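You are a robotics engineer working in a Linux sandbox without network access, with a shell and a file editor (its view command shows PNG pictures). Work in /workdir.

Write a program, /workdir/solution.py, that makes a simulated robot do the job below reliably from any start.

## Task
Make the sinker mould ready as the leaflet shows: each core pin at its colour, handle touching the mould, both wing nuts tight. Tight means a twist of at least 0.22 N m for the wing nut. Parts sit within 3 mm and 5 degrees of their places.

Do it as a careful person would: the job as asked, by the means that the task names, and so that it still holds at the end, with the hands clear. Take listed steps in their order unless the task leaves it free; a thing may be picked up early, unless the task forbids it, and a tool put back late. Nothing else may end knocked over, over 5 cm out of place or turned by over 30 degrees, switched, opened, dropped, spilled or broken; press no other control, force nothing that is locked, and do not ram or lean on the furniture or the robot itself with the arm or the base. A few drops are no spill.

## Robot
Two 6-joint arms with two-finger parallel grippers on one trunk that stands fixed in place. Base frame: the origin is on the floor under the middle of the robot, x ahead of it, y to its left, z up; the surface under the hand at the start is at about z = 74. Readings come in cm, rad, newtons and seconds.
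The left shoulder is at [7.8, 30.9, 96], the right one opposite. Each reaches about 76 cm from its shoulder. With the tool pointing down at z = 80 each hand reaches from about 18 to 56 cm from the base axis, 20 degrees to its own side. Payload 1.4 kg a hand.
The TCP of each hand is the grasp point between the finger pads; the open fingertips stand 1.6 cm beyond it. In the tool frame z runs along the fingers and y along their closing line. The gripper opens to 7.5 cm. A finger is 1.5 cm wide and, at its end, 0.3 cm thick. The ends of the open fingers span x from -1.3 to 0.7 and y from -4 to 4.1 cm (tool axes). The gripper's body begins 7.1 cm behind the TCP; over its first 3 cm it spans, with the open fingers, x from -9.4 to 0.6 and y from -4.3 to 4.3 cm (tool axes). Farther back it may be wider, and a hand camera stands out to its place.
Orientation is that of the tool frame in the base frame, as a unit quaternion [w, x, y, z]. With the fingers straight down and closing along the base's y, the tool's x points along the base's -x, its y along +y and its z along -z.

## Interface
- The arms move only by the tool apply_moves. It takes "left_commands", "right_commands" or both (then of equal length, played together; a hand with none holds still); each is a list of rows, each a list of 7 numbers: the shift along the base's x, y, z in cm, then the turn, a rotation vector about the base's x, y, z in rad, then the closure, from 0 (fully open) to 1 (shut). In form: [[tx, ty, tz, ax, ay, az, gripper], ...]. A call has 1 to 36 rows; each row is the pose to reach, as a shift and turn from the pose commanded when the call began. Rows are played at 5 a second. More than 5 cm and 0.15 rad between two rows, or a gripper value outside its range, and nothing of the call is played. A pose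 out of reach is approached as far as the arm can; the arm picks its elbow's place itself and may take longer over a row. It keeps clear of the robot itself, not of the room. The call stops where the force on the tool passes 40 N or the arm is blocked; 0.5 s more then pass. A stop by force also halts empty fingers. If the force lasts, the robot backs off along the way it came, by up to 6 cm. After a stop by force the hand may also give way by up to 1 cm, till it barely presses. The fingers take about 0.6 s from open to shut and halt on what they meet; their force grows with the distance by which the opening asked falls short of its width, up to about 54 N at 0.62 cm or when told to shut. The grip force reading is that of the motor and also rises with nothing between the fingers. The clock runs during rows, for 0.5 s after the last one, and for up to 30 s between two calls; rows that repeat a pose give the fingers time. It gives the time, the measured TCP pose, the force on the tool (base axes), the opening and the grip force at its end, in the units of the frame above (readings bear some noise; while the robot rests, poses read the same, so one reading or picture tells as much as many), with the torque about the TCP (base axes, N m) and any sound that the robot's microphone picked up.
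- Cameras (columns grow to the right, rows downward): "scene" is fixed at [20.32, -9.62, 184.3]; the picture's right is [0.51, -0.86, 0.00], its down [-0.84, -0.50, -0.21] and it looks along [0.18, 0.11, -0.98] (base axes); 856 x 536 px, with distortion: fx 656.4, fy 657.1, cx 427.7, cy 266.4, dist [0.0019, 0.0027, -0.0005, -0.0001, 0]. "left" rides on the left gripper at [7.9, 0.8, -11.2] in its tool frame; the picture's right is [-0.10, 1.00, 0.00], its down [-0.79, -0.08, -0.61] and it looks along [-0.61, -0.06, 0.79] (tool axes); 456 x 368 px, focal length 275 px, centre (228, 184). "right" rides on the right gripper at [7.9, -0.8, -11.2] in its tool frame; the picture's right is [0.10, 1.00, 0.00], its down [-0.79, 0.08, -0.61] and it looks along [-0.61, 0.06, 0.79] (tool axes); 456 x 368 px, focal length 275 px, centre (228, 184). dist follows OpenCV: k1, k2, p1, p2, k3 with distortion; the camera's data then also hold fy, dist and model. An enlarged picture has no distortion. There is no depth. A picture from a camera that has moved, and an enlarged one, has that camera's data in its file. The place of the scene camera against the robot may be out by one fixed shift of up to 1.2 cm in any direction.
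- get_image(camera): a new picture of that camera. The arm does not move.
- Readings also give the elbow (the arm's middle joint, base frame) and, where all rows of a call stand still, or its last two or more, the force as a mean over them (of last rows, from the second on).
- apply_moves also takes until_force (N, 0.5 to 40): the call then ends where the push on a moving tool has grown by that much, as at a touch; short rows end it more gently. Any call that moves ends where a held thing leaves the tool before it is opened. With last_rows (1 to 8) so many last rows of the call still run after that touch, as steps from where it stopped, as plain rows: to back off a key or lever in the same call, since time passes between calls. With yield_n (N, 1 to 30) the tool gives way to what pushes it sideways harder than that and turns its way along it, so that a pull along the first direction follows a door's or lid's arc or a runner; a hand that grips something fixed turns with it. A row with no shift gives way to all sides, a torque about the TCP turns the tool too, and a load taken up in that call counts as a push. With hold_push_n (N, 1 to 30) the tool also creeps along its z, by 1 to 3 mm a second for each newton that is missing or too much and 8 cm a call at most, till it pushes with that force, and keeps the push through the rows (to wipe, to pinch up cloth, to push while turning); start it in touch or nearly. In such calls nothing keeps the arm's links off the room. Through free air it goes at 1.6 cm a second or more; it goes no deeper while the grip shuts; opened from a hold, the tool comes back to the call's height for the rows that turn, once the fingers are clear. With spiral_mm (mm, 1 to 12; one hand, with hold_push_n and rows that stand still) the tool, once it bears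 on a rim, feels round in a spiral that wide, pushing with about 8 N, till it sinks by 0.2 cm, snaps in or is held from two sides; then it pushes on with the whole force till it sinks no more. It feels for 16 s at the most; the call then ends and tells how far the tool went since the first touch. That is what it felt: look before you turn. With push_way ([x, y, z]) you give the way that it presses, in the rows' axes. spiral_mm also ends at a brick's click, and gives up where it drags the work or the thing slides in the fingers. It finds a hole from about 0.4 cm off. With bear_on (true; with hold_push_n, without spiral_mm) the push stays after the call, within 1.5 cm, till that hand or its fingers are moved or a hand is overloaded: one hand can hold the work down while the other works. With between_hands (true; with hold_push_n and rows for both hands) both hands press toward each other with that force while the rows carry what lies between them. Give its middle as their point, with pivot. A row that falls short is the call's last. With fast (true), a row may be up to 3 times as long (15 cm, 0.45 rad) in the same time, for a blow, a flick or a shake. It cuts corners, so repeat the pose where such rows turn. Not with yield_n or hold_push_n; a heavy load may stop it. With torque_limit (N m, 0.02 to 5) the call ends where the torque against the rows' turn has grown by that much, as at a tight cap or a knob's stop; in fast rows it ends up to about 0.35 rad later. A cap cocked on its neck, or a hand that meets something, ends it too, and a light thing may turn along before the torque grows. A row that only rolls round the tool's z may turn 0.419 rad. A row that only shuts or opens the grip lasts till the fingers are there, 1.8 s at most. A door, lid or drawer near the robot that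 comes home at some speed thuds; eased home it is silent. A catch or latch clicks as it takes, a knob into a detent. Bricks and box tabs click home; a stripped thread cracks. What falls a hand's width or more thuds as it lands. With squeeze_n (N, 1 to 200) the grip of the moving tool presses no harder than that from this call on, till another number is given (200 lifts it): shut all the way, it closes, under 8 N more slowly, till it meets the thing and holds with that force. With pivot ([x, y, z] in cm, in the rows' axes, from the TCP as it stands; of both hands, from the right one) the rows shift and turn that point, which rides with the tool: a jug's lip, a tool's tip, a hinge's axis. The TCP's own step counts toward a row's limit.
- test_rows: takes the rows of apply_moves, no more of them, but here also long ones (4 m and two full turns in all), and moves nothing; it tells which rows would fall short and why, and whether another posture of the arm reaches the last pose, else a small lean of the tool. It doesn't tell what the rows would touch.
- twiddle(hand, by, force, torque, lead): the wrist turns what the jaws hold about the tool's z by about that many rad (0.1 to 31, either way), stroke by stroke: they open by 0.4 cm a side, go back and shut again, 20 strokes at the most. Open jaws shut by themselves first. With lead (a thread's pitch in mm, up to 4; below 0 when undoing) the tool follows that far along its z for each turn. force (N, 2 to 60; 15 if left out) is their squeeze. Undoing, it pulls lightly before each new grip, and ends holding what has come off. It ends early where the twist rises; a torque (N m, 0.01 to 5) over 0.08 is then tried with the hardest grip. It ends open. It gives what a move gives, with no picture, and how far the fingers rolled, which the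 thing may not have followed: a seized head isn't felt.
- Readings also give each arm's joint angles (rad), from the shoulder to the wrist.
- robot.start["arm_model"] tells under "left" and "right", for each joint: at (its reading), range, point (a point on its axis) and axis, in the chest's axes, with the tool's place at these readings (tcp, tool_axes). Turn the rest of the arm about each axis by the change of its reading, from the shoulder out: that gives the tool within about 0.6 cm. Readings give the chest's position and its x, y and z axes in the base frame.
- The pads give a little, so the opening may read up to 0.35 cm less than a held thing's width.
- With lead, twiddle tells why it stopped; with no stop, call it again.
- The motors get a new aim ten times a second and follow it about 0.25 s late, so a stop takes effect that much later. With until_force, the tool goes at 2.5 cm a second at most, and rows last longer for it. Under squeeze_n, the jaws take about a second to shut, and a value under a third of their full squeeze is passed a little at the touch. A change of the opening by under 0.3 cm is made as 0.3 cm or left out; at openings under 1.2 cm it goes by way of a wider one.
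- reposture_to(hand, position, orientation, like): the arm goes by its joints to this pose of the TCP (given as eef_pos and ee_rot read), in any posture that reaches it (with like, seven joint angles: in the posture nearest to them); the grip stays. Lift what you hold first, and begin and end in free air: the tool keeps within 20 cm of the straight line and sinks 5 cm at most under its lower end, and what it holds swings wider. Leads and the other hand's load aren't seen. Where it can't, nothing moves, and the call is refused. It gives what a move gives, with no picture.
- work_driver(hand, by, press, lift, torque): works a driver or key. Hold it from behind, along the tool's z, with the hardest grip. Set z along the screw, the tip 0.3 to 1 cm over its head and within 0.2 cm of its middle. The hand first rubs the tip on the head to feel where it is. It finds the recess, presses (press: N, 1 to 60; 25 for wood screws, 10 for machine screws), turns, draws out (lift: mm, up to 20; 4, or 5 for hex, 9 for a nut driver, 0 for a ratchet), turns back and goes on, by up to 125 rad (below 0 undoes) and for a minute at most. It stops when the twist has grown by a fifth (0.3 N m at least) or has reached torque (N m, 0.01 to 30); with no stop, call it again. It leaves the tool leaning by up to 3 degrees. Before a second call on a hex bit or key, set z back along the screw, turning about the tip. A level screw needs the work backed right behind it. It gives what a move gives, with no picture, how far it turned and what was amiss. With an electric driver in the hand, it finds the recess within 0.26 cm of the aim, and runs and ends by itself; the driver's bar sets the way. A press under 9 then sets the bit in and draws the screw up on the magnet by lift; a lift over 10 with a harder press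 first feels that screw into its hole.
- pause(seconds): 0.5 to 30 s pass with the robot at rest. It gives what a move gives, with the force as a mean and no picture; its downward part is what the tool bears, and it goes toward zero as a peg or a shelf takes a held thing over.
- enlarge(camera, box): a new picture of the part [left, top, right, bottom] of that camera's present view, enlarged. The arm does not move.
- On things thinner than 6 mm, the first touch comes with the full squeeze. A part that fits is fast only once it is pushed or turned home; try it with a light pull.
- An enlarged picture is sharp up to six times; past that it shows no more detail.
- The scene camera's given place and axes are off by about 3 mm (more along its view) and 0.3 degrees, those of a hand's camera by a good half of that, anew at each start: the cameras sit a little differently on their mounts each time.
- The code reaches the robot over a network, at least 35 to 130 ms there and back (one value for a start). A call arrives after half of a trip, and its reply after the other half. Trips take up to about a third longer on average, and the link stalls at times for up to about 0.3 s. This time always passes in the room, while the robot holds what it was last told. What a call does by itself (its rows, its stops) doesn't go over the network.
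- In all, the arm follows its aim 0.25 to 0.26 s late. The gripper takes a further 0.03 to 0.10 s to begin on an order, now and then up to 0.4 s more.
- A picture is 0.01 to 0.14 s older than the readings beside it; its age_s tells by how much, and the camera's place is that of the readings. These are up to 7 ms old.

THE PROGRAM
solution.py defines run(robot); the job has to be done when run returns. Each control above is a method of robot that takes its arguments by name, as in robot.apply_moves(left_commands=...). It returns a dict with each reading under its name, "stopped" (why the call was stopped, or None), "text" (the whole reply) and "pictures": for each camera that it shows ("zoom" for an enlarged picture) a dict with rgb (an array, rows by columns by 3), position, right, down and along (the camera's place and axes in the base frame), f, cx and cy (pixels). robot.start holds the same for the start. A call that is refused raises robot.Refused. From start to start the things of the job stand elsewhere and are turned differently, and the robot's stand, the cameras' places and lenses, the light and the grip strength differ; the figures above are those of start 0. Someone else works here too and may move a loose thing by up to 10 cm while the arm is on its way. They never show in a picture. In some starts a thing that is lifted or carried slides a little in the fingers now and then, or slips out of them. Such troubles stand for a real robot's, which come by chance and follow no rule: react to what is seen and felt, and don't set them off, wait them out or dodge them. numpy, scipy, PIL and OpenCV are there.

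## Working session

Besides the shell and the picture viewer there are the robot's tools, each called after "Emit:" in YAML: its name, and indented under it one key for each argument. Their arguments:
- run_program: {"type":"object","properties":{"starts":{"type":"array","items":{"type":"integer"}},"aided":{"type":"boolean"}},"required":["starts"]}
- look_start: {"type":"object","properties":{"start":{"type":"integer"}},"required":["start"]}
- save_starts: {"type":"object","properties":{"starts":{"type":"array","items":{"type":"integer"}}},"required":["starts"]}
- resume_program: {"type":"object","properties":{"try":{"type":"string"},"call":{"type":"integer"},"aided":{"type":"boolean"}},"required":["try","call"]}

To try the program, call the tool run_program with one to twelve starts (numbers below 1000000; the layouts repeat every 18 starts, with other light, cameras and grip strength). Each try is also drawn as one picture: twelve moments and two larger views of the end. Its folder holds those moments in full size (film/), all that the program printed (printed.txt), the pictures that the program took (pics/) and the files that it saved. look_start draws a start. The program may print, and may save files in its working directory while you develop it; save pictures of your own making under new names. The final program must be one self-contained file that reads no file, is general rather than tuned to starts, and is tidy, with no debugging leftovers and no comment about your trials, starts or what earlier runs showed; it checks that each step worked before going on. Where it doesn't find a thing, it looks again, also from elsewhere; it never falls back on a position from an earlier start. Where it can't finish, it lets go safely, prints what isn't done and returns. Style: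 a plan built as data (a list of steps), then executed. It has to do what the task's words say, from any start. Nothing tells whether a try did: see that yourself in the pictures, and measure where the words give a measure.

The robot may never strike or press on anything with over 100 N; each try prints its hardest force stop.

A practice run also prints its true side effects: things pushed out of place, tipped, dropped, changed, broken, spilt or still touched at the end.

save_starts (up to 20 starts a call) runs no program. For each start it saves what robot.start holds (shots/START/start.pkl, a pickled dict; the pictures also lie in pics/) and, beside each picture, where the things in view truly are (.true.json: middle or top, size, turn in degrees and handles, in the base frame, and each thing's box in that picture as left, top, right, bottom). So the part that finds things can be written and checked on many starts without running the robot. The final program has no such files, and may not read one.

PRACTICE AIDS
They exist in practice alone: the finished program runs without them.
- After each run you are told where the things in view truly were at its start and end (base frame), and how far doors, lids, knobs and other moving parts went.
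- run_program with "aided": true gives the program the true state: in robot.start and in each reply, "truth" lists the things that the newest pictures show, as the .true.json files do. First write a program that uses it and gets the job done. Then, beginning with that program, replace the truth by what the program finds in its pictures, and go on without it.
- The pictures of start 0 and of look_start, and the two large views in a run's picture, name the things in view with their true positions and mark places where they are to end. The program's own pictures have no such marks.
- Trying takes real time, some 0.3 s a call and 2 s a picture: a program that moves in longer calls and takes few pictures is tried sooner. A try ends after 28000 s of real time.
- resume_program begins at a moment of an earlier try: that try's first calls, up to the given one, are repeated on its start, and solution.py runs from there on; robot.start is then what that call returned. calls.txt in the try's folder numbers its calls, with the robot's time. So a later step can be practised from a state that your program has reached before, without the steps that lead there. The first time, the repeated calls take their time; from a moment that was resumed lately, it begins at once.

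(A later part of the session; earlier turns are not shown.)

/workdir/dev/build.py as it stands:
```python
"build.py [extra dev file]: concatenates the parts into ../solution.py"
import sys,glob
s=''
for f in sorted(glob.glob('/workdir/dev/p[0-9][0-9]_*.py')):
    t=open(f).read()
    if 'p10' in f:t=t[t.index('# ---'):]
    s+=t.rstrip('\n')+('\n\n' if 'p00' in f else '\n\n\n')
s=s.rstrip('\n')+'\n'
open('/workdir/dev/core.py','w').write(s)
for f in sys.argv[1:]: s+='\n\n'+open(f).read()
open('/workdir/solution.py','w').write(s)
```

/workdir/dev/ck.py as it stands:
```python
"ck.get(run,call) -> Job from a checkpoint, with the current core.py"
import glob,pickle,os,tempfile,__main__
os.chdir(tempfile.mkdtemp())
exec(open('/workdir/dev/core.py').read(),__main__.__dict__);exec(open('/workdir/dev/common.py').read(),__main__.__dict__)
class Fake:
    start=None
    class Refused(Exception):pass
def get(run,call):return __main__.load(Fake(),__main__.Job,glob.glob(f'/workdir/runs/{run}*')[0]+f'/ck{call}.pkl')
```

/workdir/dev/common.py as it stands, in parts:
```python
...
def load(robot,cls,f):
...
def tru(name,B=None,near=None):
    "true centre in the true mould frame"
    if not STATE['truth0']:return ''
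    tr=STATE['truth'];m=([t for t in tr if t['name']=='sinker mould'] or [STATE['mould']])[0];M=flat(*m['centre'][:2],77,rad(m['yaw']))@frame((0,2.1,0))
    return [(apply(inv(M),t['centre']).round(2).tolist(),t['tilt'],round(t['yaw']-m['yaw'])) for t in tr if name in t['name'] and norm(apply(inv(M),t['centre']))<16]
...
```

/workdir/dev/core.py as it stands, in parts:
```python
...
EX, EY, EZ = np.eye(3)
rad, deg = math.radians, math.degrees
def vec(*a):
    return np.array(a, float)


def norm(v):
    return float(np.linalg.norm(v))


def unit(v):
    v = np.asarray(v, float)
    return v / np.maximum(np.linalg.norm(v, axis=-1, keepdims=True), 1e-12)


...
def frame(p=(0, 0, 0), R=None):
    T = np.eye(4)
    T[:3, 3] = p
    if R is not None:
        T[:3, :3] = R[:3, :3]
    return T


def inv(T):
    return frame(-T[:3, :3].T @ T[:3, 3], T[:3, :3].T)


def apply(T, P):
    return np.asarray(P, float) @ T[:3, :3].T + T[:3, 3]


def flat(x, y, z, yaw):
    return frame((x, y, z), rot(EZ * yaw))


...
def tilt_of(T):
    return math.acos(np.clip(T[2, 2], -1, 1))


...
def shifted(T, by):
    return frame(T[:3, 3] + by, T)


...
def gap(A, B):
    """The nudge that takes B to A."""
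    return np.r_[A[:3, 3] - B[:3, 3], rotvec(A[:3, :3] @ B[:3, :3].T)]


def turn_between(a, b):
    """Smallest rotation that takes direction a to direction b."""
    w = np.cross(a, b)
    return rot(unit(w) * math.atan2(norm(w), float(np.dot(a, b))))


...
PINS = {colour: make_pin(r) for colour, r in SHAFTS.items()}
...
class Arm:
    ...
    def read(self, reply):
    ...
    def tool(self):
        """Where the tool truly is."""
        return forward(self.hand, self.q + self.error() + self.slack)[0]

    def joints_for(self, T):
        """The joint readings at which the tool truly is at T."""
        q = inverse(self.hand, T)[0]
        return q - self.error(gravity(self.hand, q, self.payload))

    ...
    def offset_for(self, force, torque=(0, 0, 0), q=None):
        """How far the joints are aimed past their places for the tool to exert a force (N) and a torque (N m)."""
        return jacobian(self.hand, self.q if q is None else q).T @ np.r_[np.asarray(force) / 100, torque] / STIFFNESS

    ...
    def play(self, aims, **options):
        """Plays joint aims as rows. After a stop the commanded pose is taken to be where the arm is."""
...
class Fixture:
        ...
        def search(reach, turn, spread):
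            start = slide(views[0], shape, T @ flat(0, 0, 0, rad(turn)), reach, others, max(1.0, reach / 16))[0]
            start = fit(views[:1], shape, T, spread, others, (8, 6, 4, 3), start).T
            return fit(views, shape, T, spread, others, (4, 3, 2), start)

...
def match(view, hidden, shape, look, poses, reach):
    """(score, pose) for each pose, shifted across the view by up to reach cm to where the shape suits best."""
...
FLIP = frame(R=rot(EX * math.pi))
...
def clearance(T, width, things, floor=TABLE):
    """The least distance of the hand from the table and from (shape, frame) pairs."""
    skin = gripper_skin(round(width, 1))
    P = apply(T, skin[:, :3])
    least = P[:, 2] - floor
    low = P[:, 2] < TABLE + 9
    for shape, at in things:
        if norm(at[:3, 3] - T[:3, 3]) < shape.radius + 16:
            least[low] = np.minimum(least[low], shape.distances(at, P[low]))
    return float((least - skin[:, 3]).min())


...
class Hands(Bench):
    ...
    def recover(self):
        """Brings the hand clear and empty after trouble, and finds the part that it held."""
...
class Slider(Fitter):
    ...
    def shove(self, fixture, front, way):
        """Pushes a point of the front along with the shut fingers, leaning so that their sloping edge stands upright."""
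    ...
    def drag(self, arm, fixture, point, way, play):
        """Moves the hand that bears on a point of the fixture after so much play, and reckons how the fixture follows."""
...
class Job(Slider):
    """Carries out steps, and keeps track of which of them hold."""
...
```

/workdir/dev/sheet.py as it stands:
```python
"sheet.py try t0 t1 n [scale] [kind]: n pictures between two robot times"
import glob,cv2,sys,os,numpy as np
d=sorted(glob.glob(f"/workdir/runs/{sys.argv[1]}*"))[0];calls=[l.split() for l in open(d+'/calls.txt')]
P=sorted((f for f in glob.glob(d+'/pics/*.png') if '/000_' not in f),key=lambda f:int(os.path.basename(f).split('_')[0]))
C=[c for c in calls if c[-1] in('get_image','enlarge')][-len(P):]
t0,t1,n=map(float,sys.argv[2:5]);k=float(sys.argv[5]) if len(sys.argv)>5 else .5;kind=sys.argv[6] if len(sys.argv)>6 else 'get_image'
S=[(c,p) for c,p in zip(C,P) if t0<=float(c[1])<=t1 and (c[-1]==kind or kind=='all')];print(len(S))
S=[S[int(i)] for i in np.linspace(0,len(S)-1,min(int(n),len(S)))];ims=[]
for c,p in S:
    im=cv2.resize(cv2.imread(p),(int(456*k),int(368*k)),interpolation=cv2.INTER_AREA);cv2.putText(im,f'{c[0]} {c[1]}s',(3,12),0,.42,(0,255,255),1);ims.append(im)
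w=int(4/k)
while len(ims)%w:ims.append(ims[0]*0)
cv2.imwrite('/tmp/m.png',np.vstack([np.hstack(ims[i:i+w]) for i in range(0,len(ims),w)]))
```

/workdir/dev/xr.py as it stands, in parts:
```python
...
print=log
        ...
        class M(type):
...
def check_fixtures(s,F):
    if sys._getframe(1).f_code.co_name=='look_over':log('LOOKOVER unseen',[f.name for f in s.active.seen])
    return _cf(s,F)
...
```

```bash
cd /workdir/dev; python sheet.py 066_start566 2102 2180 12 1 all; sed -n '1556,1587p' ../runs/066_start566/calls.txt | tr '\n' ';'
```

```text
12
1556 2124.7 s apply_moves;1557 2126.5 s apply_moves;1558 2129.1 s apply_moves;1559 2129.8 s reposture_to;1560 2132.8 s apply_moves;1561 2132.9 s get_image;1562 2138.0 s apply_moves;1563 2138.8 s reposture_to;1564 2142.8 s apply_moves;1565 2142.9 s get_image;1566 2145.3 s apply_moves;1567 2146.5 s apply_moves;1568 2147.7 s apply_moves;1569 2149.1 s apply_moves;1570 2150.5 s apply_moves;1571 2151.9 s apply_moves;1572 2153.3 s apply_moves;1573 2154.7 s apply_moves;1574 2156.1 s apply_moves;1575 2157.5 s apply_moves;1576 2158.8 s apply_moves;1577 2160.2 s apply_moves;1578 2161.6 s apply_moves;1579 2163.0 s apply_moves;1580 2164.0 s apply_moves;1581 2165.6 s apply_moves;1582 2168.2 s apply_moves;1583 2169.0 s reposture_to;1584 2172.2 s apply_moves;1585 2172.3 s get_image;1586 2173.0 s get_image;1587 2173.2 s enlarge;
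```

View /tmp/m.png

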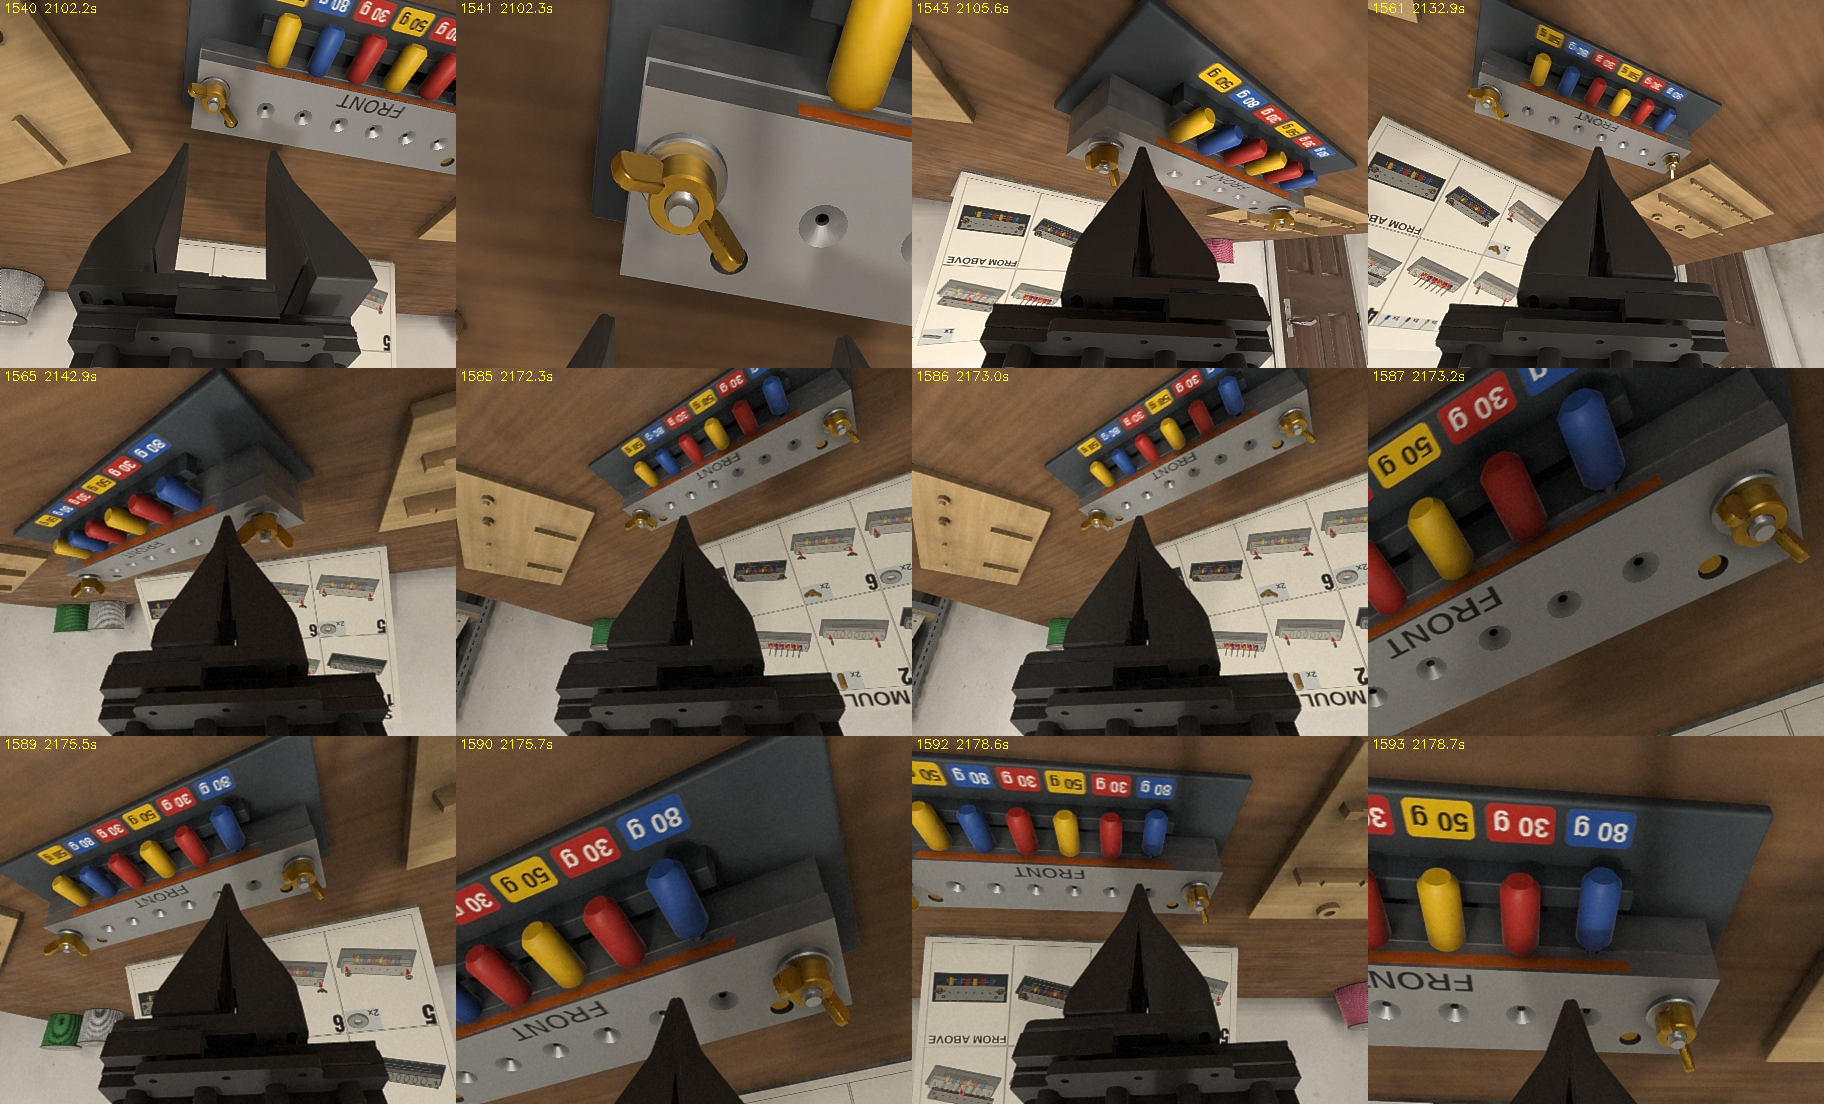

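```bash
cd /workdir/dev; cat > t48.py <<'EOF'
"where the shoving finger ends, in the mould's frame"
import ck,sys,glob,re,pickle,builtins,numpy as np
import __main__ as M
for d in sorted(glob.glob('/workdir/runs/066*')):
    L=open(d+'/log.txt').read().split('\n');rec=pickle.load(open(d+'/rec.pkl','rb'))
    cks=sorted(int(f.split('/ck')[1][:-4]) for f in glob.glob(d+'/ck*.pkl'))
    for i,l in enumerate(L):
        m=re.match(r'\[(\d+) \d+s\] < drag (\w+) mould \[\s*(\S+)\s+-2.8.*?\] \[(.*?)\]',l)
        if not m:continue
        c=int(m[1]);hand=m[2];nx=next(x for x in L[i:] if 'check_fixtures' in x);x,y,yaw=map(float,re.search(r'\[\s*(\S+)\s+(\S+)\s*\] (\S+)',nx.split('check_fixtures')[1]).groups())
        B=M.load(ck.Fake(),M.Job,f'{d}/ck{max(k for k in cks if k<c)}.pkl');a=B.arms[hand];T=M.flat(x,y,77,M.rad(yaw));out=[]
        for k in(c-2,c-1,c):
            a.read(rec[k][2]);t=M.inv(T)@a.tool();tip=M.apply(t,(0,0,1.6))
            room=min(M.clearance(t,0,[(M.PINS['blue'],M.frame((g,-2.8,0),M.turn_between(M.EZ,M.EY)))],-99) for g in(-7.5,7.5))
            out.append(f'{tip.round(1)} room {room:.2f}')
        builtins.print(d[-3:],c,hand[0],m[3],np.array(m[4].split(),float)[:2].round(1),f'yaw {yaw:.0f} az {M.deg(np.arctan2(t[1,2],t[0,2])):.0f}',*out)
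EOF
sed -i 's/low = P\[:, 2\] < TABLE + 9/low = P[:, 2] < TABLE + 9/' core.py; ./r t48.py
```

```text
541 1515 l -11.4 [3.4 0.1] yaw -94 az 83 [-11.1  -5.4  -0.7] room 1.50 [-11.2  -3.3  -0.7] room 1.50 [-11.1  -4.3  -0.8] room 1.50
541 1539 r 11.4 [1.2 0. ] yaw -86 az 110 [11.  -3.   0.1] room 1.50 [11.  -3.1  0.1] room 1.50 [11.  -4.2 -0.5] room 1.50
546 1386 r 11.4 [6.5 0.1] yaw -75 az 98 [11.3 -4.   0.1] room 1.50 [11.3 -3.6  0.3] room 1.50 [11.1 -4.5  0.3] room 1.50
546 1407 l -11.4 [5.5 0.1] yaw -91 az 67 [-9.8 -2.8  0.6] room 1.34 [-9.7 -3.1  0.4] room 1.14 [-9.4 -4.3 -0.1] room 0.70
547 1445 r -11.4 [4.7 0.6] yaw -93 az 137 [-11.3  -2.8  -0.6] room 1.35 [-11.5  -3.3  -0.8] room 1.38 [-11.2  -4.3  -1.3] room 0.90
547 1465 r 11.4 [4.  0.5] yaw -82 az 92 [11.  -3.2 -1. ] room 1.50 [11.  -3.3 -1.1] room 1.50 [10.7 -4.4 -1.3] room 1.50
548 1523 l -11.4 [ 6.3 -0.4] yaw -109 az 98 [-11.7  -3.    0.2] room 1.50 [-11.7  -3.2   0. ] room 1.50 [-11.5  -4.2  -0.3] room 1.50
548 1545 r 11.4 [ 8.1 -0.5] yaw -90 az 118 [ 9.8 -3.  -0.1] room 1.09 [ 9.8 -3.3 -0.2] room 1.07 [ 9.8 -4.4 -0.8] room 0.98
552 1366 r 11.4 [ 6.8 -0.1] yaw -76 az 86 [12.6 -3.2 -0.1] room 1.50 [12.6 -3.3 -0.2] room 1.50 [12.5 -4.5 -0.5] room 1.50
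552 1388 l -11.4 [ 7.6 -0.1] yaw -93 az 67 [-11.   -3.   -0.5] room 1.50 [-10.9  -3.2  -0.6] room 1.50 [-10.7  -4.5  -1.1] room 1.50
553 1610 l -11.4 [6.7 0.4] yaw -102 az 78 [-11.9  -3.1  -0.4] room 1.50 [-11.7  -3.2  -0.6] room 1.50 [-11.5  -4.5  -1.4] room 1.50
553 1637 r 11.4 [12.   0.7] yaw -74 az 83 [10.2 -3.1 -0.1] room 1.50 [10.3 -3.4 -0.2] room 1.50 [10.1 -4.6 -0.8] room 1.22
553 1656 l -11.4 [4.9 0.3] yaw -84 az 61 [-11.5  -2.7   0.4] room 1.50 [-11.2  -3.1   0.2] room 1.50 [-11.1  -4.2  -0.8] room 1.50
555 1460 l -11.4 [ 6.3 -0.3] yaw -105 az 79 [-12.   -3.   -0.1] room 1.50 [-11.8  -3.3  -0.3] room 1.50 [-11.6  -4.5  -0.7] room 1.50
555 1484 r 11.4 [ 7.8 -0.4] yaw -83 az 104 [10.6 -3.1  1. ] room 1.50 [10.5 -3.4  0.8] room 1.50 [10.3 -4.7  0.2] room 1.50
566 1556 r 11.4 [ 6.1 -0.4] yaw -73 az 91 [13.3 -2.1  1.8] room 1.50 [13.3 -2.3  1.6] room 1.50 [13.  -3.4  1.2] room 1.50
566 1580 l -11.4 [ 8.2 -0.5] yaw -91 az 77 [-8.5 -2.8  0.8] room 0.22 [-8.4 -3.2  0.5] room 0.09 [-8.3 -4.2  0.2] room -0.17
571 1533 l -11.4 [6.  0.3] yaw -101 az 77 [-12.   -2.9  -0.3] room 1.50 [-11.7  -3.1  -0.4] room 1.50 [-11.6  -4.3  -1. ] room 1.50
571 1552 r 11.4 [11.7  0.7] yaw -92 az 104 [9.9 3.6 3.3] room 1.50 [9.8 3.6 3.3] room 1.50 [9.6 2.4 2.7] room 1.50
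571 1593 r 11.4 [7.9 0.4] yaw -74 az 89 [11.1 -3.3  0.2] room 1.50 [11.  -3.4  0.1] room 1.50 [10.7 -4.3 -0.3] room 1.50
571 1616 l -11.4 [6.  0.3] yaw -93 az 79 [-13.2   5.3   8.3] room 1.50 [-13.2   5.4   8.5] room 1.50 [-12.6   4.2   7.4] room 1.50
573 1511 l -11.4 [ 6.1 -0.3] yaw -109 az 85 [-12.2  -2.8   0.4] room 1.50 [-12.   -3.2   0.1] room 1.50 [-11.5  -4.5  -0.3] room 1.50
573 1531 r 11.4 [ 7.  -0.4] yaw -95 az 121 [10.3 -6.5 -0.5] room 1.50 [10.  -3.5 -0.3] room 1.24 [10.2 -5.  -0.8] room 1.36
```

```bash
cd /workdir/dev; cat > t49.py <<'EOF'
"t49.py try hand from to: the tool over calls"
import ck,sys,glob,re,pickle,builtins,numpy as np
import __main__ as M
for run,hand,a0,a1 in zip(*[iter(sys.argv[1:])]*4):
    d=glob.glob(f'/workdir/runs/{run}*')[0];rec=pickle.load(open(d+'/rec.pkl','rb'));a0,a1=int(a0),int(a1)
    cks=sorted(int(f.split('/ck')[1][:-4]) for f in glob.glob(d+'/ck*.pkl'))
    B=M.load(ck.Fake(),M.Job,f'{d}/ck{max(k for k in cks if k<a0)}.pkl');a=B.arms[hand];builtins.print(run,hand)
    for k in range(a0,a1):
        if 'time_s' not in rec[k][2]:continue
        a.read(rec[k][2]);t=a.tool();builtins.print(k+1,rec[k][0][:5],M.apply(t,(0,0,1.6)).round(1),f'lean {M.deg(M.tilt_of(t@M.FLIP)):.0f}',np.degrees(a.q).round(0),a.force,(rec[k][2].get('stopped') or '')[:30],'OOR' if 'out of reach' in rec[k][2]['text'] else '')
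EOF
./r t49.py 066_start571 right 1537 1553 066_start571 left 1600 1617 066_start566 left 1565 1581 066_start566 right 1543 1557; ./L 066_start571 1510 1625 | cut -c1-150
```

```text
066_start571 right
[1510 1127s] < miss washer None [] 
[1513 1128s] < miss washer None [] 
[1516 1130s] < miss washer None [] 
[1516 1130s] CHECKPOINT before mould in its place
[1533 1142s] SURPRISE slice(48, 51, None) [0.8  0.8  0.07]
[1533 1142s] < drag left mould [-11.4  -2.8  -1. ] [6.01 0.34 0.  ] play 0.8 lean 38 -> [49.93 -9.87] -103 F [-3.   0.4  0.6] 
[1538 1145s] < check_fixtures [ 50.27 -10.31] -101.4 [] 
[1552 1158s] SURPRISE slice(48, 51, None) [0.8  0.8  0.07]
[1552 1158s] < drag right mould [11.4 -2.8 -1. ] [11.74  0.66  0.  ] play 1.0 lean 48 -> [57.02 -8.42] -78 F [-2.  -0.4  0.6] 
[1571 1177s] < locate True cpu 6
[1579 1181s] < check_fixtures [ 53.31 -10.  ] -91.6 [] cpu 10
[1593 1197s] SURPRISE slice(48, 51, None) [0.8  0.8  0.07]
[1593 1197s] < drag right mould [11.4 -2.8 -1. ] [7.9  0.44 0.  ] play 0.7 lean 38 -> [57.62 -9.14] -74 F [-4.3 -0.5 -0.2] 
[1598 1201s] < check_fixtures [58.06 -9.46] -74.4 [] 
[1616 1221s] SURPRISE slice(48, 51, None) [0.8  0.8  0.07]
[1616 1221s] < drag left mould [-11.4  -2.8  -1. ] [5.98 0.34 0.  ] play 1.0 lean 60 -> [67.13 -7.82] -112 F [ 0.7 -0.1 -0.3] Traceback (most recent call last):
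  File "/workdir/dev/t49.py", line 10, in <module>
    a.read(rec[k][2]);t=a.tool();builtins.print(k+1,rec[k][0][:5],M.apply(t,(0,0,1.6)).round(1),f'lean {M.deg(M.tilt_of(t@M.FLIP)):.0f}',np.degrees(a.q).round(0),a.force,(rec[k][2].get('stopped') or '')[:30],'OOR' if 'out of reach' in rec[k][2]['text'] else '')
                                                                                                                                                                                                                                           ~~~~~~~~~^^^^^^^^
KeyError: 'text'
```

```bash
cd /workdir/dev; sed -i "s/rec\[k\]\[2\]\['text'\]/rec[k][2].get('text','')/" t49.py; ./r t49.py 066_start571 right 1539 1553 066_start571 left 1601 1617 066_start566 left 1565 1581 066_start566 right 1543 1557; ./L 066_start571 1616 1660 | cut -c1-150 | head; python sheet.py 066_start571 2150 2417 24 0.5
```

```text
066_start571 right
1540 repos [ 27.4 -48.3  95.4] lean 6 [-41.   6.   9. -21.   0. -10.] [0.1 0.2 0.2]  
1541 apply [ 44.  -20.5  80.3] lean 34 [ 12.  18.  39. -92.   1.  -2.] [ 0.4 -0.1 -1.3]  
1543 apply [ 43.9 -20.7  76.1] lean 35 [  12.   25.   42. -102.    0.   -1.] [-0.7 -0.4 -0.1]  
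1544 apply [ 44.5 -20.5  76.2] lean 33 [ 12.  26.  39. -98.   2.  -2.] [-11.7  -0.2   8.1]  
1545 apply [ 44.6 -20.5  76.3] lean 33 [ 12.  27.  38. -97.   1.  -2.] [-16.1  -3.   10.3]  
1546 apply [ 44.7 -20.5  76.3] lean 33 [ 12.  27.  37. -97.   1.  -2.] [-20.8  -2.1  11.1]  
1547 apply [ 44.8 -20.6  76.3] lean 33 [ 12.  27.  37. -97.   1.  -2.] [-25.4  -3.5  11.8]  
1548 apply [ 44.8 -20.6  76.4] lean 33 [ 12.  27.  37. -97.   1.  -2.] [-29.   -4.5  10.7]  
1549 apply [ 45.  -20.6  76.4] lean 33 [ 12.  27.  37. -97.   1.  -2.] [-30.7  -4.4  12.9]  
1550 apply [ 49.8 -20.2  78.2] lean 42 [  11.   29.   34. -106.   -1.   -2.] [-18.8  -1.7   2. ]  
1551 apply [ 56.7 -19.7  80.4] lean 48 [  10.   35.   21. -104.    1.   -4.] [-9.2 -0.2  1.8]  
1552 apply [ 56.6 -19.7  80.3] lean 48 [  10.   35.   21. -104.    1.   -4.] [-2.  -0.4  0.6]  
1553 apply [ 55.4 -19.7  79.7] lean 47 [  11.   34.   24. -106.    0.   -3.] [ 2.3  0.5 -1.7]  
066_start571 left
1603 apply [51.1  0.1 76.6] lean 35 [-35.  48.  -2. -85.  -1.  -2.] [-0.3 -0.2 -0.9]  
1604 apply [51.1  0.4 76.1] lean 35 [-35.  48.  -2. -85.  -0.  -2.] [0.3 0.1 0. ]  
1605 apply [51.8  0.1 76.5] lean 34 [-34.  49.  -5. -83.  -2.  -1.] [-11.6   5.1   3.1]  
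1606 apply [51.9  0.3 76.5] lean 34 [-34.  50.  -7. -81.  -2.  -1.] [-14.9   5.9   5.1]  
1607 apply [52.   0.3 76.5] lean 33 [-34.  50.  -7. -80.  -2.  -1.] [-20.2   5.2   5.8]  
1608 apply [52.1  0.4 76.6] lean 33 [-33.  50.  -8. -80.  -2.  -1.] [-24.3   6.6   6. ]  
1609 apply [52.2  0.6 76.6] lean 33 [-33.  50.  -8. -80.  -1.  -1.] [-28.6   7.3   6.3]  
1610 apply [52.4  0.6 76.7] lean 33 [-33.  50.  -8. -80.  -1.  -0.] [-27.    4.2   5.4]  
1611 apply [56.2  1.6 77.4] lean 39 [-31.  52. -10. -85.   0.   0.] [-21.5   5.2   1.1]  
1612 apply [56.2  1.4 77. ] lean 32 [-30.  57. -22. -72.  -3.   2.] [-27.4   7.5   6.8]  
1613 apply [56.3  1.4 77. ] lean 32 [-30.  58. -24. -70.  -3.   2.] [-28.8   9.1   7.6]  
1614 apply [56.3  1.5 77. ] lean 32 [-30.  57. -24. -70.  -3.   2.] [-31.9   9.    7.3]  
1615 apply [69.1  3.5 85.3] lean 60 [-26.  59. -28. -95.   6.   3.] [-3.2  3.  -0.8]  
1616 apply [69.3  3.6 85.5] lean 60 [-26.  59. -28. -95.   6.   3.] [ 0.7 -0.1 -0.3]  
1617 apply [68.1  3.4 84.4] lean 59 [-27.  58. -24. -97.   7.   2.] [ 8.4 -4.3 -1.3]  
066_start566 left
1566 apply [43.8 14.7 76. ] lean 34 [-23.  28.  37. -98.   3.  -5.] [ 0.7 -0.6 -0.8]  
1567 apply [43.9 14.8 76. ] lean 34 [-23.  28.  37. -98.   3.  -5.] [1.1 0.  0.1]  
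1568 apply [44.  14.7 76.1] lean 35 [-23.  28.  37. -98.   3.  -5.] [-0.3 -0.8  0. ]  
1569 apply [44.6 14.4 76. ] lean 34 [-22.  30.  34. -96.   2.  -5.] [-10.    1.5   5.6]  
1570 apply [44.7 14.5 76. ] lean 33 [-22.  30.  33. -94.   2.  -4.] [-16.    1.6   8.1]  
1571 apply [44.8 14.4 76. ] lean 33 [-22.  30.  33. -94.   2.  -5.] [-17.4   3.1   8.4]  
1572 apply [44.8 14.5 76. ] lean 33 [-22.  30.  33. -94.   2.  -4.] [-23.6   2.1   8.3]  
1573 apply [44.9 14.5 76. ] lean 33 [-22.  30.  33. -94.   2.  -4.] [-25.2   2.2   9.3]  
1574 apply [45.  14.5 76.1] lean 33 [-22.  30.  32. -94.   2.  -4.] [-28.9   3.4   8.1]  
1575 apply [49.5 14.1 77.8] lean 42 [ -21.   32.   30. -102.    4.   -4.] [-17.4   0.5   0.1]  
1576 apply [49.4 13.6 76.7] lean 34 [-20.  36.  21. -89.  -0.  -3.] [-25.3   2.8   9.5]  
1577 apply [49.6 13.6 76.8] lean 33 [-20.  36.  20. -88.  -0.  -3.] [-29.1   3.9  10. ]  
1578 apply [49.6 13.6 76.8] lean 33 [-20.  36.  20. -88.  -0.  -3.] [-34.1   5.3   9.7]  
1579 apply [53.8 13.8 77.8] lean 41 [-19.  38.  17. -96.   2.  -2.] [-21.1   2.2   1.8]  
1580 apply [53.4 14.  77.5] lean 40 [-19.  38.  18. -95.   1.  -2.] [-2.1  1.2  0.3]  
1581 apply [52.4 13.9 77.2] lean 40 [-20.  37.  20. -96.   2.  -3.] [-0.3  0.1 -0.4]  
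066_start566 right
1544 apply [41.  -5.9 76. ] lean 35 [ 36.  30.  33. -97.  -2.   3.] [ 0.1 -1.1 -0.6]  
1545 apply [41.6 -5.7 76.2] lean 34 [ 34.  31.  31. -95.  -1.   3.] [-8.4 -3.1  5.5]  
1546 apply [41.7 -5.9 76. ] lean 33 [ 34.  32.  30. -94.  -1.   2.] [-14.9  -3.6   8.4]  
1547 apply [41.8 -5.9 76.1] lean 33 [ 34.  32.  29. -93.  -1.   2.] [-17.4  -4.3   8. ]  
1548 apply [41.8 -5.9 76.1] lean 33 [ 34.  32.  29. -93.  -1.   2.] [-19.5  -2.    8.8]  
1549 apply [41.9 -5.9 76.1] lean 33 [ 34.  32.  29. -93.  -1.   2.] [-22.2  -0.4   8. ]  
1550 apply [42.1 -6.  76.1] lean 33 [ 34.  32.  29. -93.  -1.   2.] [-27.5  -3.9   7.7]  
1551 apply [46.6 -7.  77.2] lean 40 [ 31.  33.  27. -99.  -5.   1.] [-17.6  -4.6   1. ]  
1552 apply [46.4 -6.9 76.7] lean 32 [ 30.  36.  18. -86.   1.  -2.] [-25.   -7.3  12. ]  
1553 apply [46.4 -6.9 76.8] lean 32 [ 30.  36.  18. -86.   1.  -2.] [-25.8  -8.2  13. ]  
1554 apply [46.5 -6.9 76.8] lean 32 [ 29.  36.  18. -86.   1.  -2.] [-30.8  -8.   11.2]  
1555 apply [53.3 -8.2 78.8] lean 44 [ 27.  39.  16. -97.  -6.  -2.] [-16.3  -6.    0.5]  
1556 apply [53.2 -8.3 78.7] lean 44 [ 27.  39.  16. -97.  -5.  -2.] [0.5 0.2 0.8]  
1557 apply [52.  -8.3 78.2] lean 43 [ 28.  38.  18. -98.  -6.  -2.] [ 1.7  0.8 -1.7]  
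[1616 1221s] SURPRISE slice(48, 51, None) [0.8  0.8  0.07]
[1616 1221s] < drag left mould [-11.4  -2.8  -1. ] [5.98 0.34 0.  ] play 1.0 lean 60 -> [67.13 -7.82] -112 F [ 0.7 -0.1 -0.3] 
[1635 1240s] < locate True cpu 6
[1643 1244s] < check_fixtures [63.25 -8.97] -93.1 [] cpu 10
[1645 1244s] < miss blue pin GONE [] 
[1648 1245s] < miss blue pin [ 0.04 -0.16  0.04][-1.1 -0.2  0.4] [] 
[1651 1246s] < miss blue pin None [] 
[1654 1248s] < miss blue pin [ 0.   -0.11 -0.  ][-1.7  0.2 -0.7] [] 
[1655 1248s] < miss red pin [ 0.   -0.09  0.01][-0.6  0.1 -0.9] [] 
[1656 1248s] < miss yellow pin None [] 
46
```

```bash
cd /workdir/dev; cat resume.txt; cat dbg.py | head -70; ./r t49.py 066_start571 left 120 140 | head -24; grep -n "drag\|check_fix" ../runs/066_start571/log.txt | head -8 | cut -c1-150
```

```text
057_start155/ck960.pkl:45
057_start158/ck863.pkl:30
057_start166/ck1222.pkl:110
057_start156/ck1008.pkl:30
057_start160/ck247.pkl:45
057_start165/ck228.pkl:45
057_start162/ck928.pkl:110
# development hooks: everything verbose goes to log.txt, overlays to ov/
import os,builtins
LOG=open('log.txt','w');T0=time.time();STATE={'calls':0,'ov':0,'truth':[],'rec':[]}
def log(*a): builtins.print(f"[{STATE['calls']} {time.time()-T0:.0f}s]",*a,file=LOG,flush=True)
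def hook(robot):
    pickle.dump(robot.start,open('start.pkl','wb'));os.makedirs('ov',exist_ok=True);STATE['truth0']=robot.start.get('truth');STATE['mould']=([t for t in STATE['truth0'] or [] if t['name']=='sinker mould'] or [dict(centre=(50,0),yaw=-90)])[0]
    for name in('apply_moves','get_image','enlarge','reposture_to','pause','twiddle'):
        def wrap_(f,name=name):
            def g(**k):
                r=f(**k);STATE['calls']+=1
                if r.get('truth'):
                    STATE['truth']=r['truth']
                    for t in r['truth']:
                        if t['name']=='sinker mould':STATE['mould']=t
                ex=[l for l in r['text'].split('\n') if l and not l.startswith(('stops so far','left_','right_','chest','time_s','left joints','right joints'))]
                if ex and name not in('get_image','enlarge'): log('  !',name,' / '.join(ex)[:300])
                STATE['rec'].append((name,k,{a:b for a,b in r.items() if a not in('text','pictures')}))
                return r
            return g
        setattr(robot,name,wrap_(getattr(robot,name)))
def overlay(views,shape,T,others,tag):
    ims=[]
    for v in views:
        im=v.rgb[...,::-1].copy()
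        for w in v.project(apply(T,edges(v,shape,T,others)[:,:3])): cv2.circle(im,tuple(int(x) for x in (w-.5)*16),9,(0,255,0),-1,cv2.LINE_AA,4)
        ims.append(im)
    STATE['ov']+=1;im=np.hstack(ims);cv2.putText(im,f"{STATE['calls']} {tag}",(3,360),0,.5,(0,255,255),1)
    cv2.imwrite(f"ov/{STATE['calls']:04d}_{STATE['ov']:03d}.jpg",im,[cv2.IMWRITE_JPEG_QUALITY,90])
_measure=Fixture.measure
def measure(self,arm,views,others):
    f=_measure(self,arm,views,others)
    if f:
        d=gap(f.T,self.T);log('  fix',self.name,arm.hand,f'q {f.quality:.2f} n {f.count}',d[:3],np.degrees(d[3:]))
        overlay([v.moved(arm.camera()) for v in views],CLOSED_MOULD if self.closed else self.shape,f.T,[o for o in others if not(self.closed and o[0] is TOP)],f'{self.name} {f.quality:.2f}')
    else:log('  fix',self.name,arm.hand,'none',len(edges(views[0].moved(arm.camera()),self.shape,self.T,others)))
    return f
Fixture.measure=measure
_loosen=Belief.loosen
def loosen(self,part,sigma):
    if part.stop-part.start==3 and np.max(sigma)<9:log('SURPRISE',part,sigma)
    _loosen(self,part,sigma)
Belief.loosen=loosen
def finish():
    pickle.dump(STATE['rec'],open('rec.pkl','wb'));builtins.print('calls',STATE['calls'],'real %.0f s'%(time.time()-T0),'cpu %.0f'%time.process_time())
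_sight=sight
QUIET=[False]
def sight(view,others,shape,T,spread,reach=0.0):
    s=_sight(view,others,shape,T,spread,reach)
    if not QUIET[0]:
        d=gap(s.T,T);log(f'  sight q {s.quality:.2f} n {s.count}',d[:3],np.degrees(d[3:]).round(1),'sd',np.sqrt(np.diag(s.spread))[:3]);overlay([view],shape,s.T,others,f'{s.quality:.2f}')
    return s
_rec=Bench.recognise
def recognise(self,point,names):
    QUIET[0]=True;V=[];z={h:a.zoom for h,a in self.arms.items()}
    for h,a in self.arms.items(): a.zoom=lambda *x,h=h:(V.append(z[h](*x)),V[-1])[1]
    t=time.process_time()
    try:p=_rec(self,point,names)
    finally:
        QUIET[0]=False
        for a in self.arms.values(): del a.zoom
    log('recognise',point,'->',p and (p.name,p.middle(),round(deg(tilt_of(p.T))),round(deg(yaw_of(p.T)))),'cpu %.1f'%(time.process_time()-t))
    V=V or [self.active.wide.moved(self.active.camera())]
    overlay(V,p.shape if p else DOWEL,p.T if p else frame(point),[],p.name if p else 'none')
    return p
Bench.recognise=recognise
def true_parts(B,names=None):
    "compare with truth in the mould's frame"
    tr=STATE['truth'];m=[t for t in tr if t['name']=='sinker mould']
    return [(t['name'],t['centre'],t['yaw'],t['tilt']) for t in tr if not names or any(n in t['name'] for n in names)]
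066_start571 left
121 apply [61.8  1.  79.6] lean 47 [-28.  56. -19. -89.  -5.   3.] [20.2 -6.1  0.3]  
122 apply [61.3  1.  79.5] lean 46 [-28.  55. -18. -88.  -5.   3.] [17.2 -3.  -0.3]  
123 apply [60.1  1.  79.4] lean 45 [-29.  54. -15. -88.  -5.   3.] [20.5 -4.5  0.1]  
124 apply [59.1  0.9 79.4] lean 45 [-29.  52. -11. -90.  -5.   2.] [20.1 -2.8  0.2]  
125 apply [57.9  0.9 79.4] lean 45 [-30.  50.  -8. -91.  -4.   2.] [20.3 -2.2  0.3]  
126 apply [56.5  0.8 79.5] lean 45 [-31.  48.  -4. -93.  -4.   1.] [18.7 -1.5  0. ]  
127 apply [56.8  0.9 79.6] lean 45 [-30.  47.  -3. -94.  -3.   1.] [ 2.2 -0.4 -0.7]  
128 apply [56.8  0.9 79.7] lean 45 [-30.  47.  -3. -94.  -3.   1.] [ 2.6 -0.4 -0.2]  
129 apply [56.8  0.9 79.7] lean 45 [-30.  47.  -3. -94.  -3.   1.] [ 1.4 -0.2  0.3]  
130 apply [56.7  1.  82.4] lean 45 [-30.  44.  -5. -88.  -3.   1.] [ 0.7  0.1 -0.9]  
131 repos [56.7  1.1 82.3] lean 45 [-30.  45.  -5. -88.  -3.   1.] [0.2 0.6 0.9]  
132 apply [48.5 -3.9 90.4] lean 30 [-39.  42. -27. -50.  -3.   1.] [ 3.3 -1.9  2.1]  
134 apply [27.1 48.1 95.6] lean 5 [ 39.   5.  11. -25.  -3.  11.] [-1.3 -0.8  0.1]  
135 repos [27.1 48.1 95.6] lean 5 [ 39.   5.  11. -25.  -3.  11.] [-0.8 -0.1 -0.1]  
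136 apply [27.1 48.1 95.6] lean 5 [ 39.   5.  11. -25.  -3.  11.] [-0.6  0.2 -0.2]  
138 apply [27.1 48.1 95.6] lean 6 [ 39.   5.  11. -25.  -3.  11.] [-0.5 -0.7 -0.5]  
139 apply [27.1 48.1 95.6] lean 6 [ 39.   5.  11. -25.  -3.  11.] [-0.7 -1.5 -1.1]  
140 apply [27.1 48.1 95.6] lean 6 [ 39.   5.  11. -25.  -3.  11.] [-0.9 -1.  -0.7]  
105:[127 180s] < drag left mould [-11.4  -0.6   2.6] [-5.99 -0.35 -0.  ] play 0.0 lean 45 -> [60.18 -9.75] -74 F [ 2.2 -0.4 -0.7] 
110:[133 183s] < check_fixtures [60.16 -9.43] -75.7 [] 
113:[153 197s] < drag right mould [11.4 -0.6  2.6] [-10.33  -0.6   -0.  ] play 0.0 lean 31 -> [ 54.87 -10.65] -100 F [ 4.4 -0.2 -0.3] 
118:[159 200s] < check_fixtures [ 54.49 -10.99] -97.1 [] 
122:[186 215s] < drag left mould [-11.4  -0.6   2.6] [-10.13  -0.59  -0.  ] play 0.0 lean 30 -> [ 49.35 -10.5 ] -74 F [ 2.2 -0.8  0.5] 
127:[192 219s] < check_fixtures [ 48.98 -10.56] -77.2 [] 
130:[209 229s] < drag right mould [11.4 -0.6  2.6] [-4.85 -0.28 -0.  ] play 0.0 lean 5 -> [ 46.64 -11.14] -89 F [6.6 1.1 0.5] 
135:[215 232s] < check_fixtures [ 46.56 -10.93] -86.9 [] 
```

```bash
cd /workdir/dev; echo "066_start571/ck1516.pkl:900" > resume.txt; cat > x51.py <<'EOF'
def nudge_haul(up,k):
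    def haul(s,way):
        start,ahead,force,gone=s.tool(),unit(way),8.0,0.0
        for _ in range(26):
            if gone>norm(way)-.4 or force>32:break
            now=s.tool();q=s.joints_for(shifted(now,ahead));lead=np.clip((q-s.q)/rad(.25),-1,1)*s.drag.mean(0)
            F=force*ahead+EZ*(up-k*(now[2,3]-start[2,3]))
            aim=s.q+s.offset_for(F)+lead
            s.play([s.aim+(aim-s.aim)*t for t in(.35,.7,1,1)])
            step=ahead@gap(s.tool(),now)[:3];gone+=step
            log(f'    F {force:.1f} up {F[2]:.1f} step {step:.2f} at',gap(s.tool(),start)[:3],f'lean {deg(tilt_of(s.tool()@FLIP)):.0f}',s.force)
            force+=np.clip(2*(.9-step),-3,2)
        s.play([(s.aim+s.q)/2,s.q])
    return haul
_haul=Arm.haul;_stance=Job.stance
def carry_out(s,plan):
    s.plan=plan;goal=s.origins['mould']
    for i,(name,haul,leans,z) in enumerate([('flat',nudge_haul(0,0),(35,40),-1),('up4',nudge_haul(4,2),(35,40),-1),('lean48',nudge_haul(0,2),(48,),-.3),('up2 lean44',nudge_haul(2,3),(44,),-.6),('down2',nudge_haul(-2,3),(35,40),-1),('old48',_haul,(48,),-.3)]):
        Arm.haul=haul;Job.stance=lambda s,p,d,w,width,l:_stance(s,p,d,w,width,leans)
        log('VARIANT',name)
        try:s.shove(s.mould,vec(11.4*(-1)**(i+1),-2.8,z),goal[:3,1]*5)
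        except Trouble as e:log('trouble',e);s.recover()
        s.check_fixtures([s.mould]);log('pins',sorted((t[0][0],t[0][1]) for t in tru('pin')))
Job.carry_out=carry_out
EOF
python build.py xr.py x51.py
```

```text
(no output)
```

Emit:
resume_program:
  try: "066_start571"
  call: 1516
  aided: true

```text
start 571: the program ran to its end; ended at 2465 s after 197 calls; force stops 0; side effects: none; picture: runs/067_start571/film.png
truly, at the start (base frame, cm): sinker mould middle [61.6, -11.3, 77.1], turned -88.0 degrees; blue core pin middle [59.8, 21.9, 76.8], turned -89.0 degrees; red core pin middle [59.7, 25.5, 76.8], turned -89.0 degrees; yellow core pin middle [59.6, 29.1, 76.8], turned -89.0 degrees; red core pin middle [60.0, 11.1, 76.8], turned -89.0 degrees; blue core pin middle [59.8, 18.3, 76.8], turned -89.0 degrees; yellow core pin middle [59.9, 14.7, 76.8], turned -89.0 degrees; brass dowel middle [68.2, 24.3, 76.6], turned 91.0 degrees; brass dowel middle [47.3, 14.0, 75.4], turned -101.0 degrees; mould top middle [65.7, -42.8, 76.9], turned -91.0 degrees; thick washer middle [56.9, -32.6, 76.1], turned 89.0 degrees; thick washer middle [56.8, -37.6, 76.1], turned 89.0 degrees; wing nut middle [48.8, -41.7, 75.0], turned -166.0 degrees; wing nut middle [52.8, -55.3, 76.2], turned -88.0 degrees; clamp board middle [61.2, -42.7, 75.2], turned -91.0 degrees; pin board middle [61.1, 20.1, 75.5], turned -89.0 degrees
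truly, at the end (base frame, cm): sinker mould middle [56.1, -12.2, 77.1], turned -81.0 degrees; blue core pin middle [55.8, -4.6, 77.0], turned -81.0 degrees; red core pin middle [56.4, -7.6, 77.0], turned -81.0 degrees; yellow core pin middle [56.8, -10.6, 77.0], turned -81.0 degrees; red core pin middle [57.3, -13.5, 77.0], turned -81.0 degrees; blue core pin middle [57.7, -16.5, 77.0], turned -81.0 degrees; yellow core pin middle [58.1, -19.4, 77.0], turned -82.0 degrees; brass dowel middle [61.3, -21.3, 76.8], turned 42.0 degrees; brass dowel middle [58.3, -2.0, 76.8], turned -160.0 degrees; mould top middle [58.3, -11.8, 77.7], turned -81.0 degrees; thick washer middle [55.9, -0.7, 78.6], turned 132.0 degrees; thick washer middle [59.3, -23.2, 78.6], turned 112.0 degrees; wing nut middle [55.9, -0.7, 79.8], turned -174.0 degrees; wing nut middle [59.3, -23.2, 79.8], turned -19.0 degrees; clamp board middle [60.3, -42.9, 75.2], turned -87.0 degrees
calls 1713 real 1051 s cpu 30
[1713 1051s] Not done: mould in its place
```

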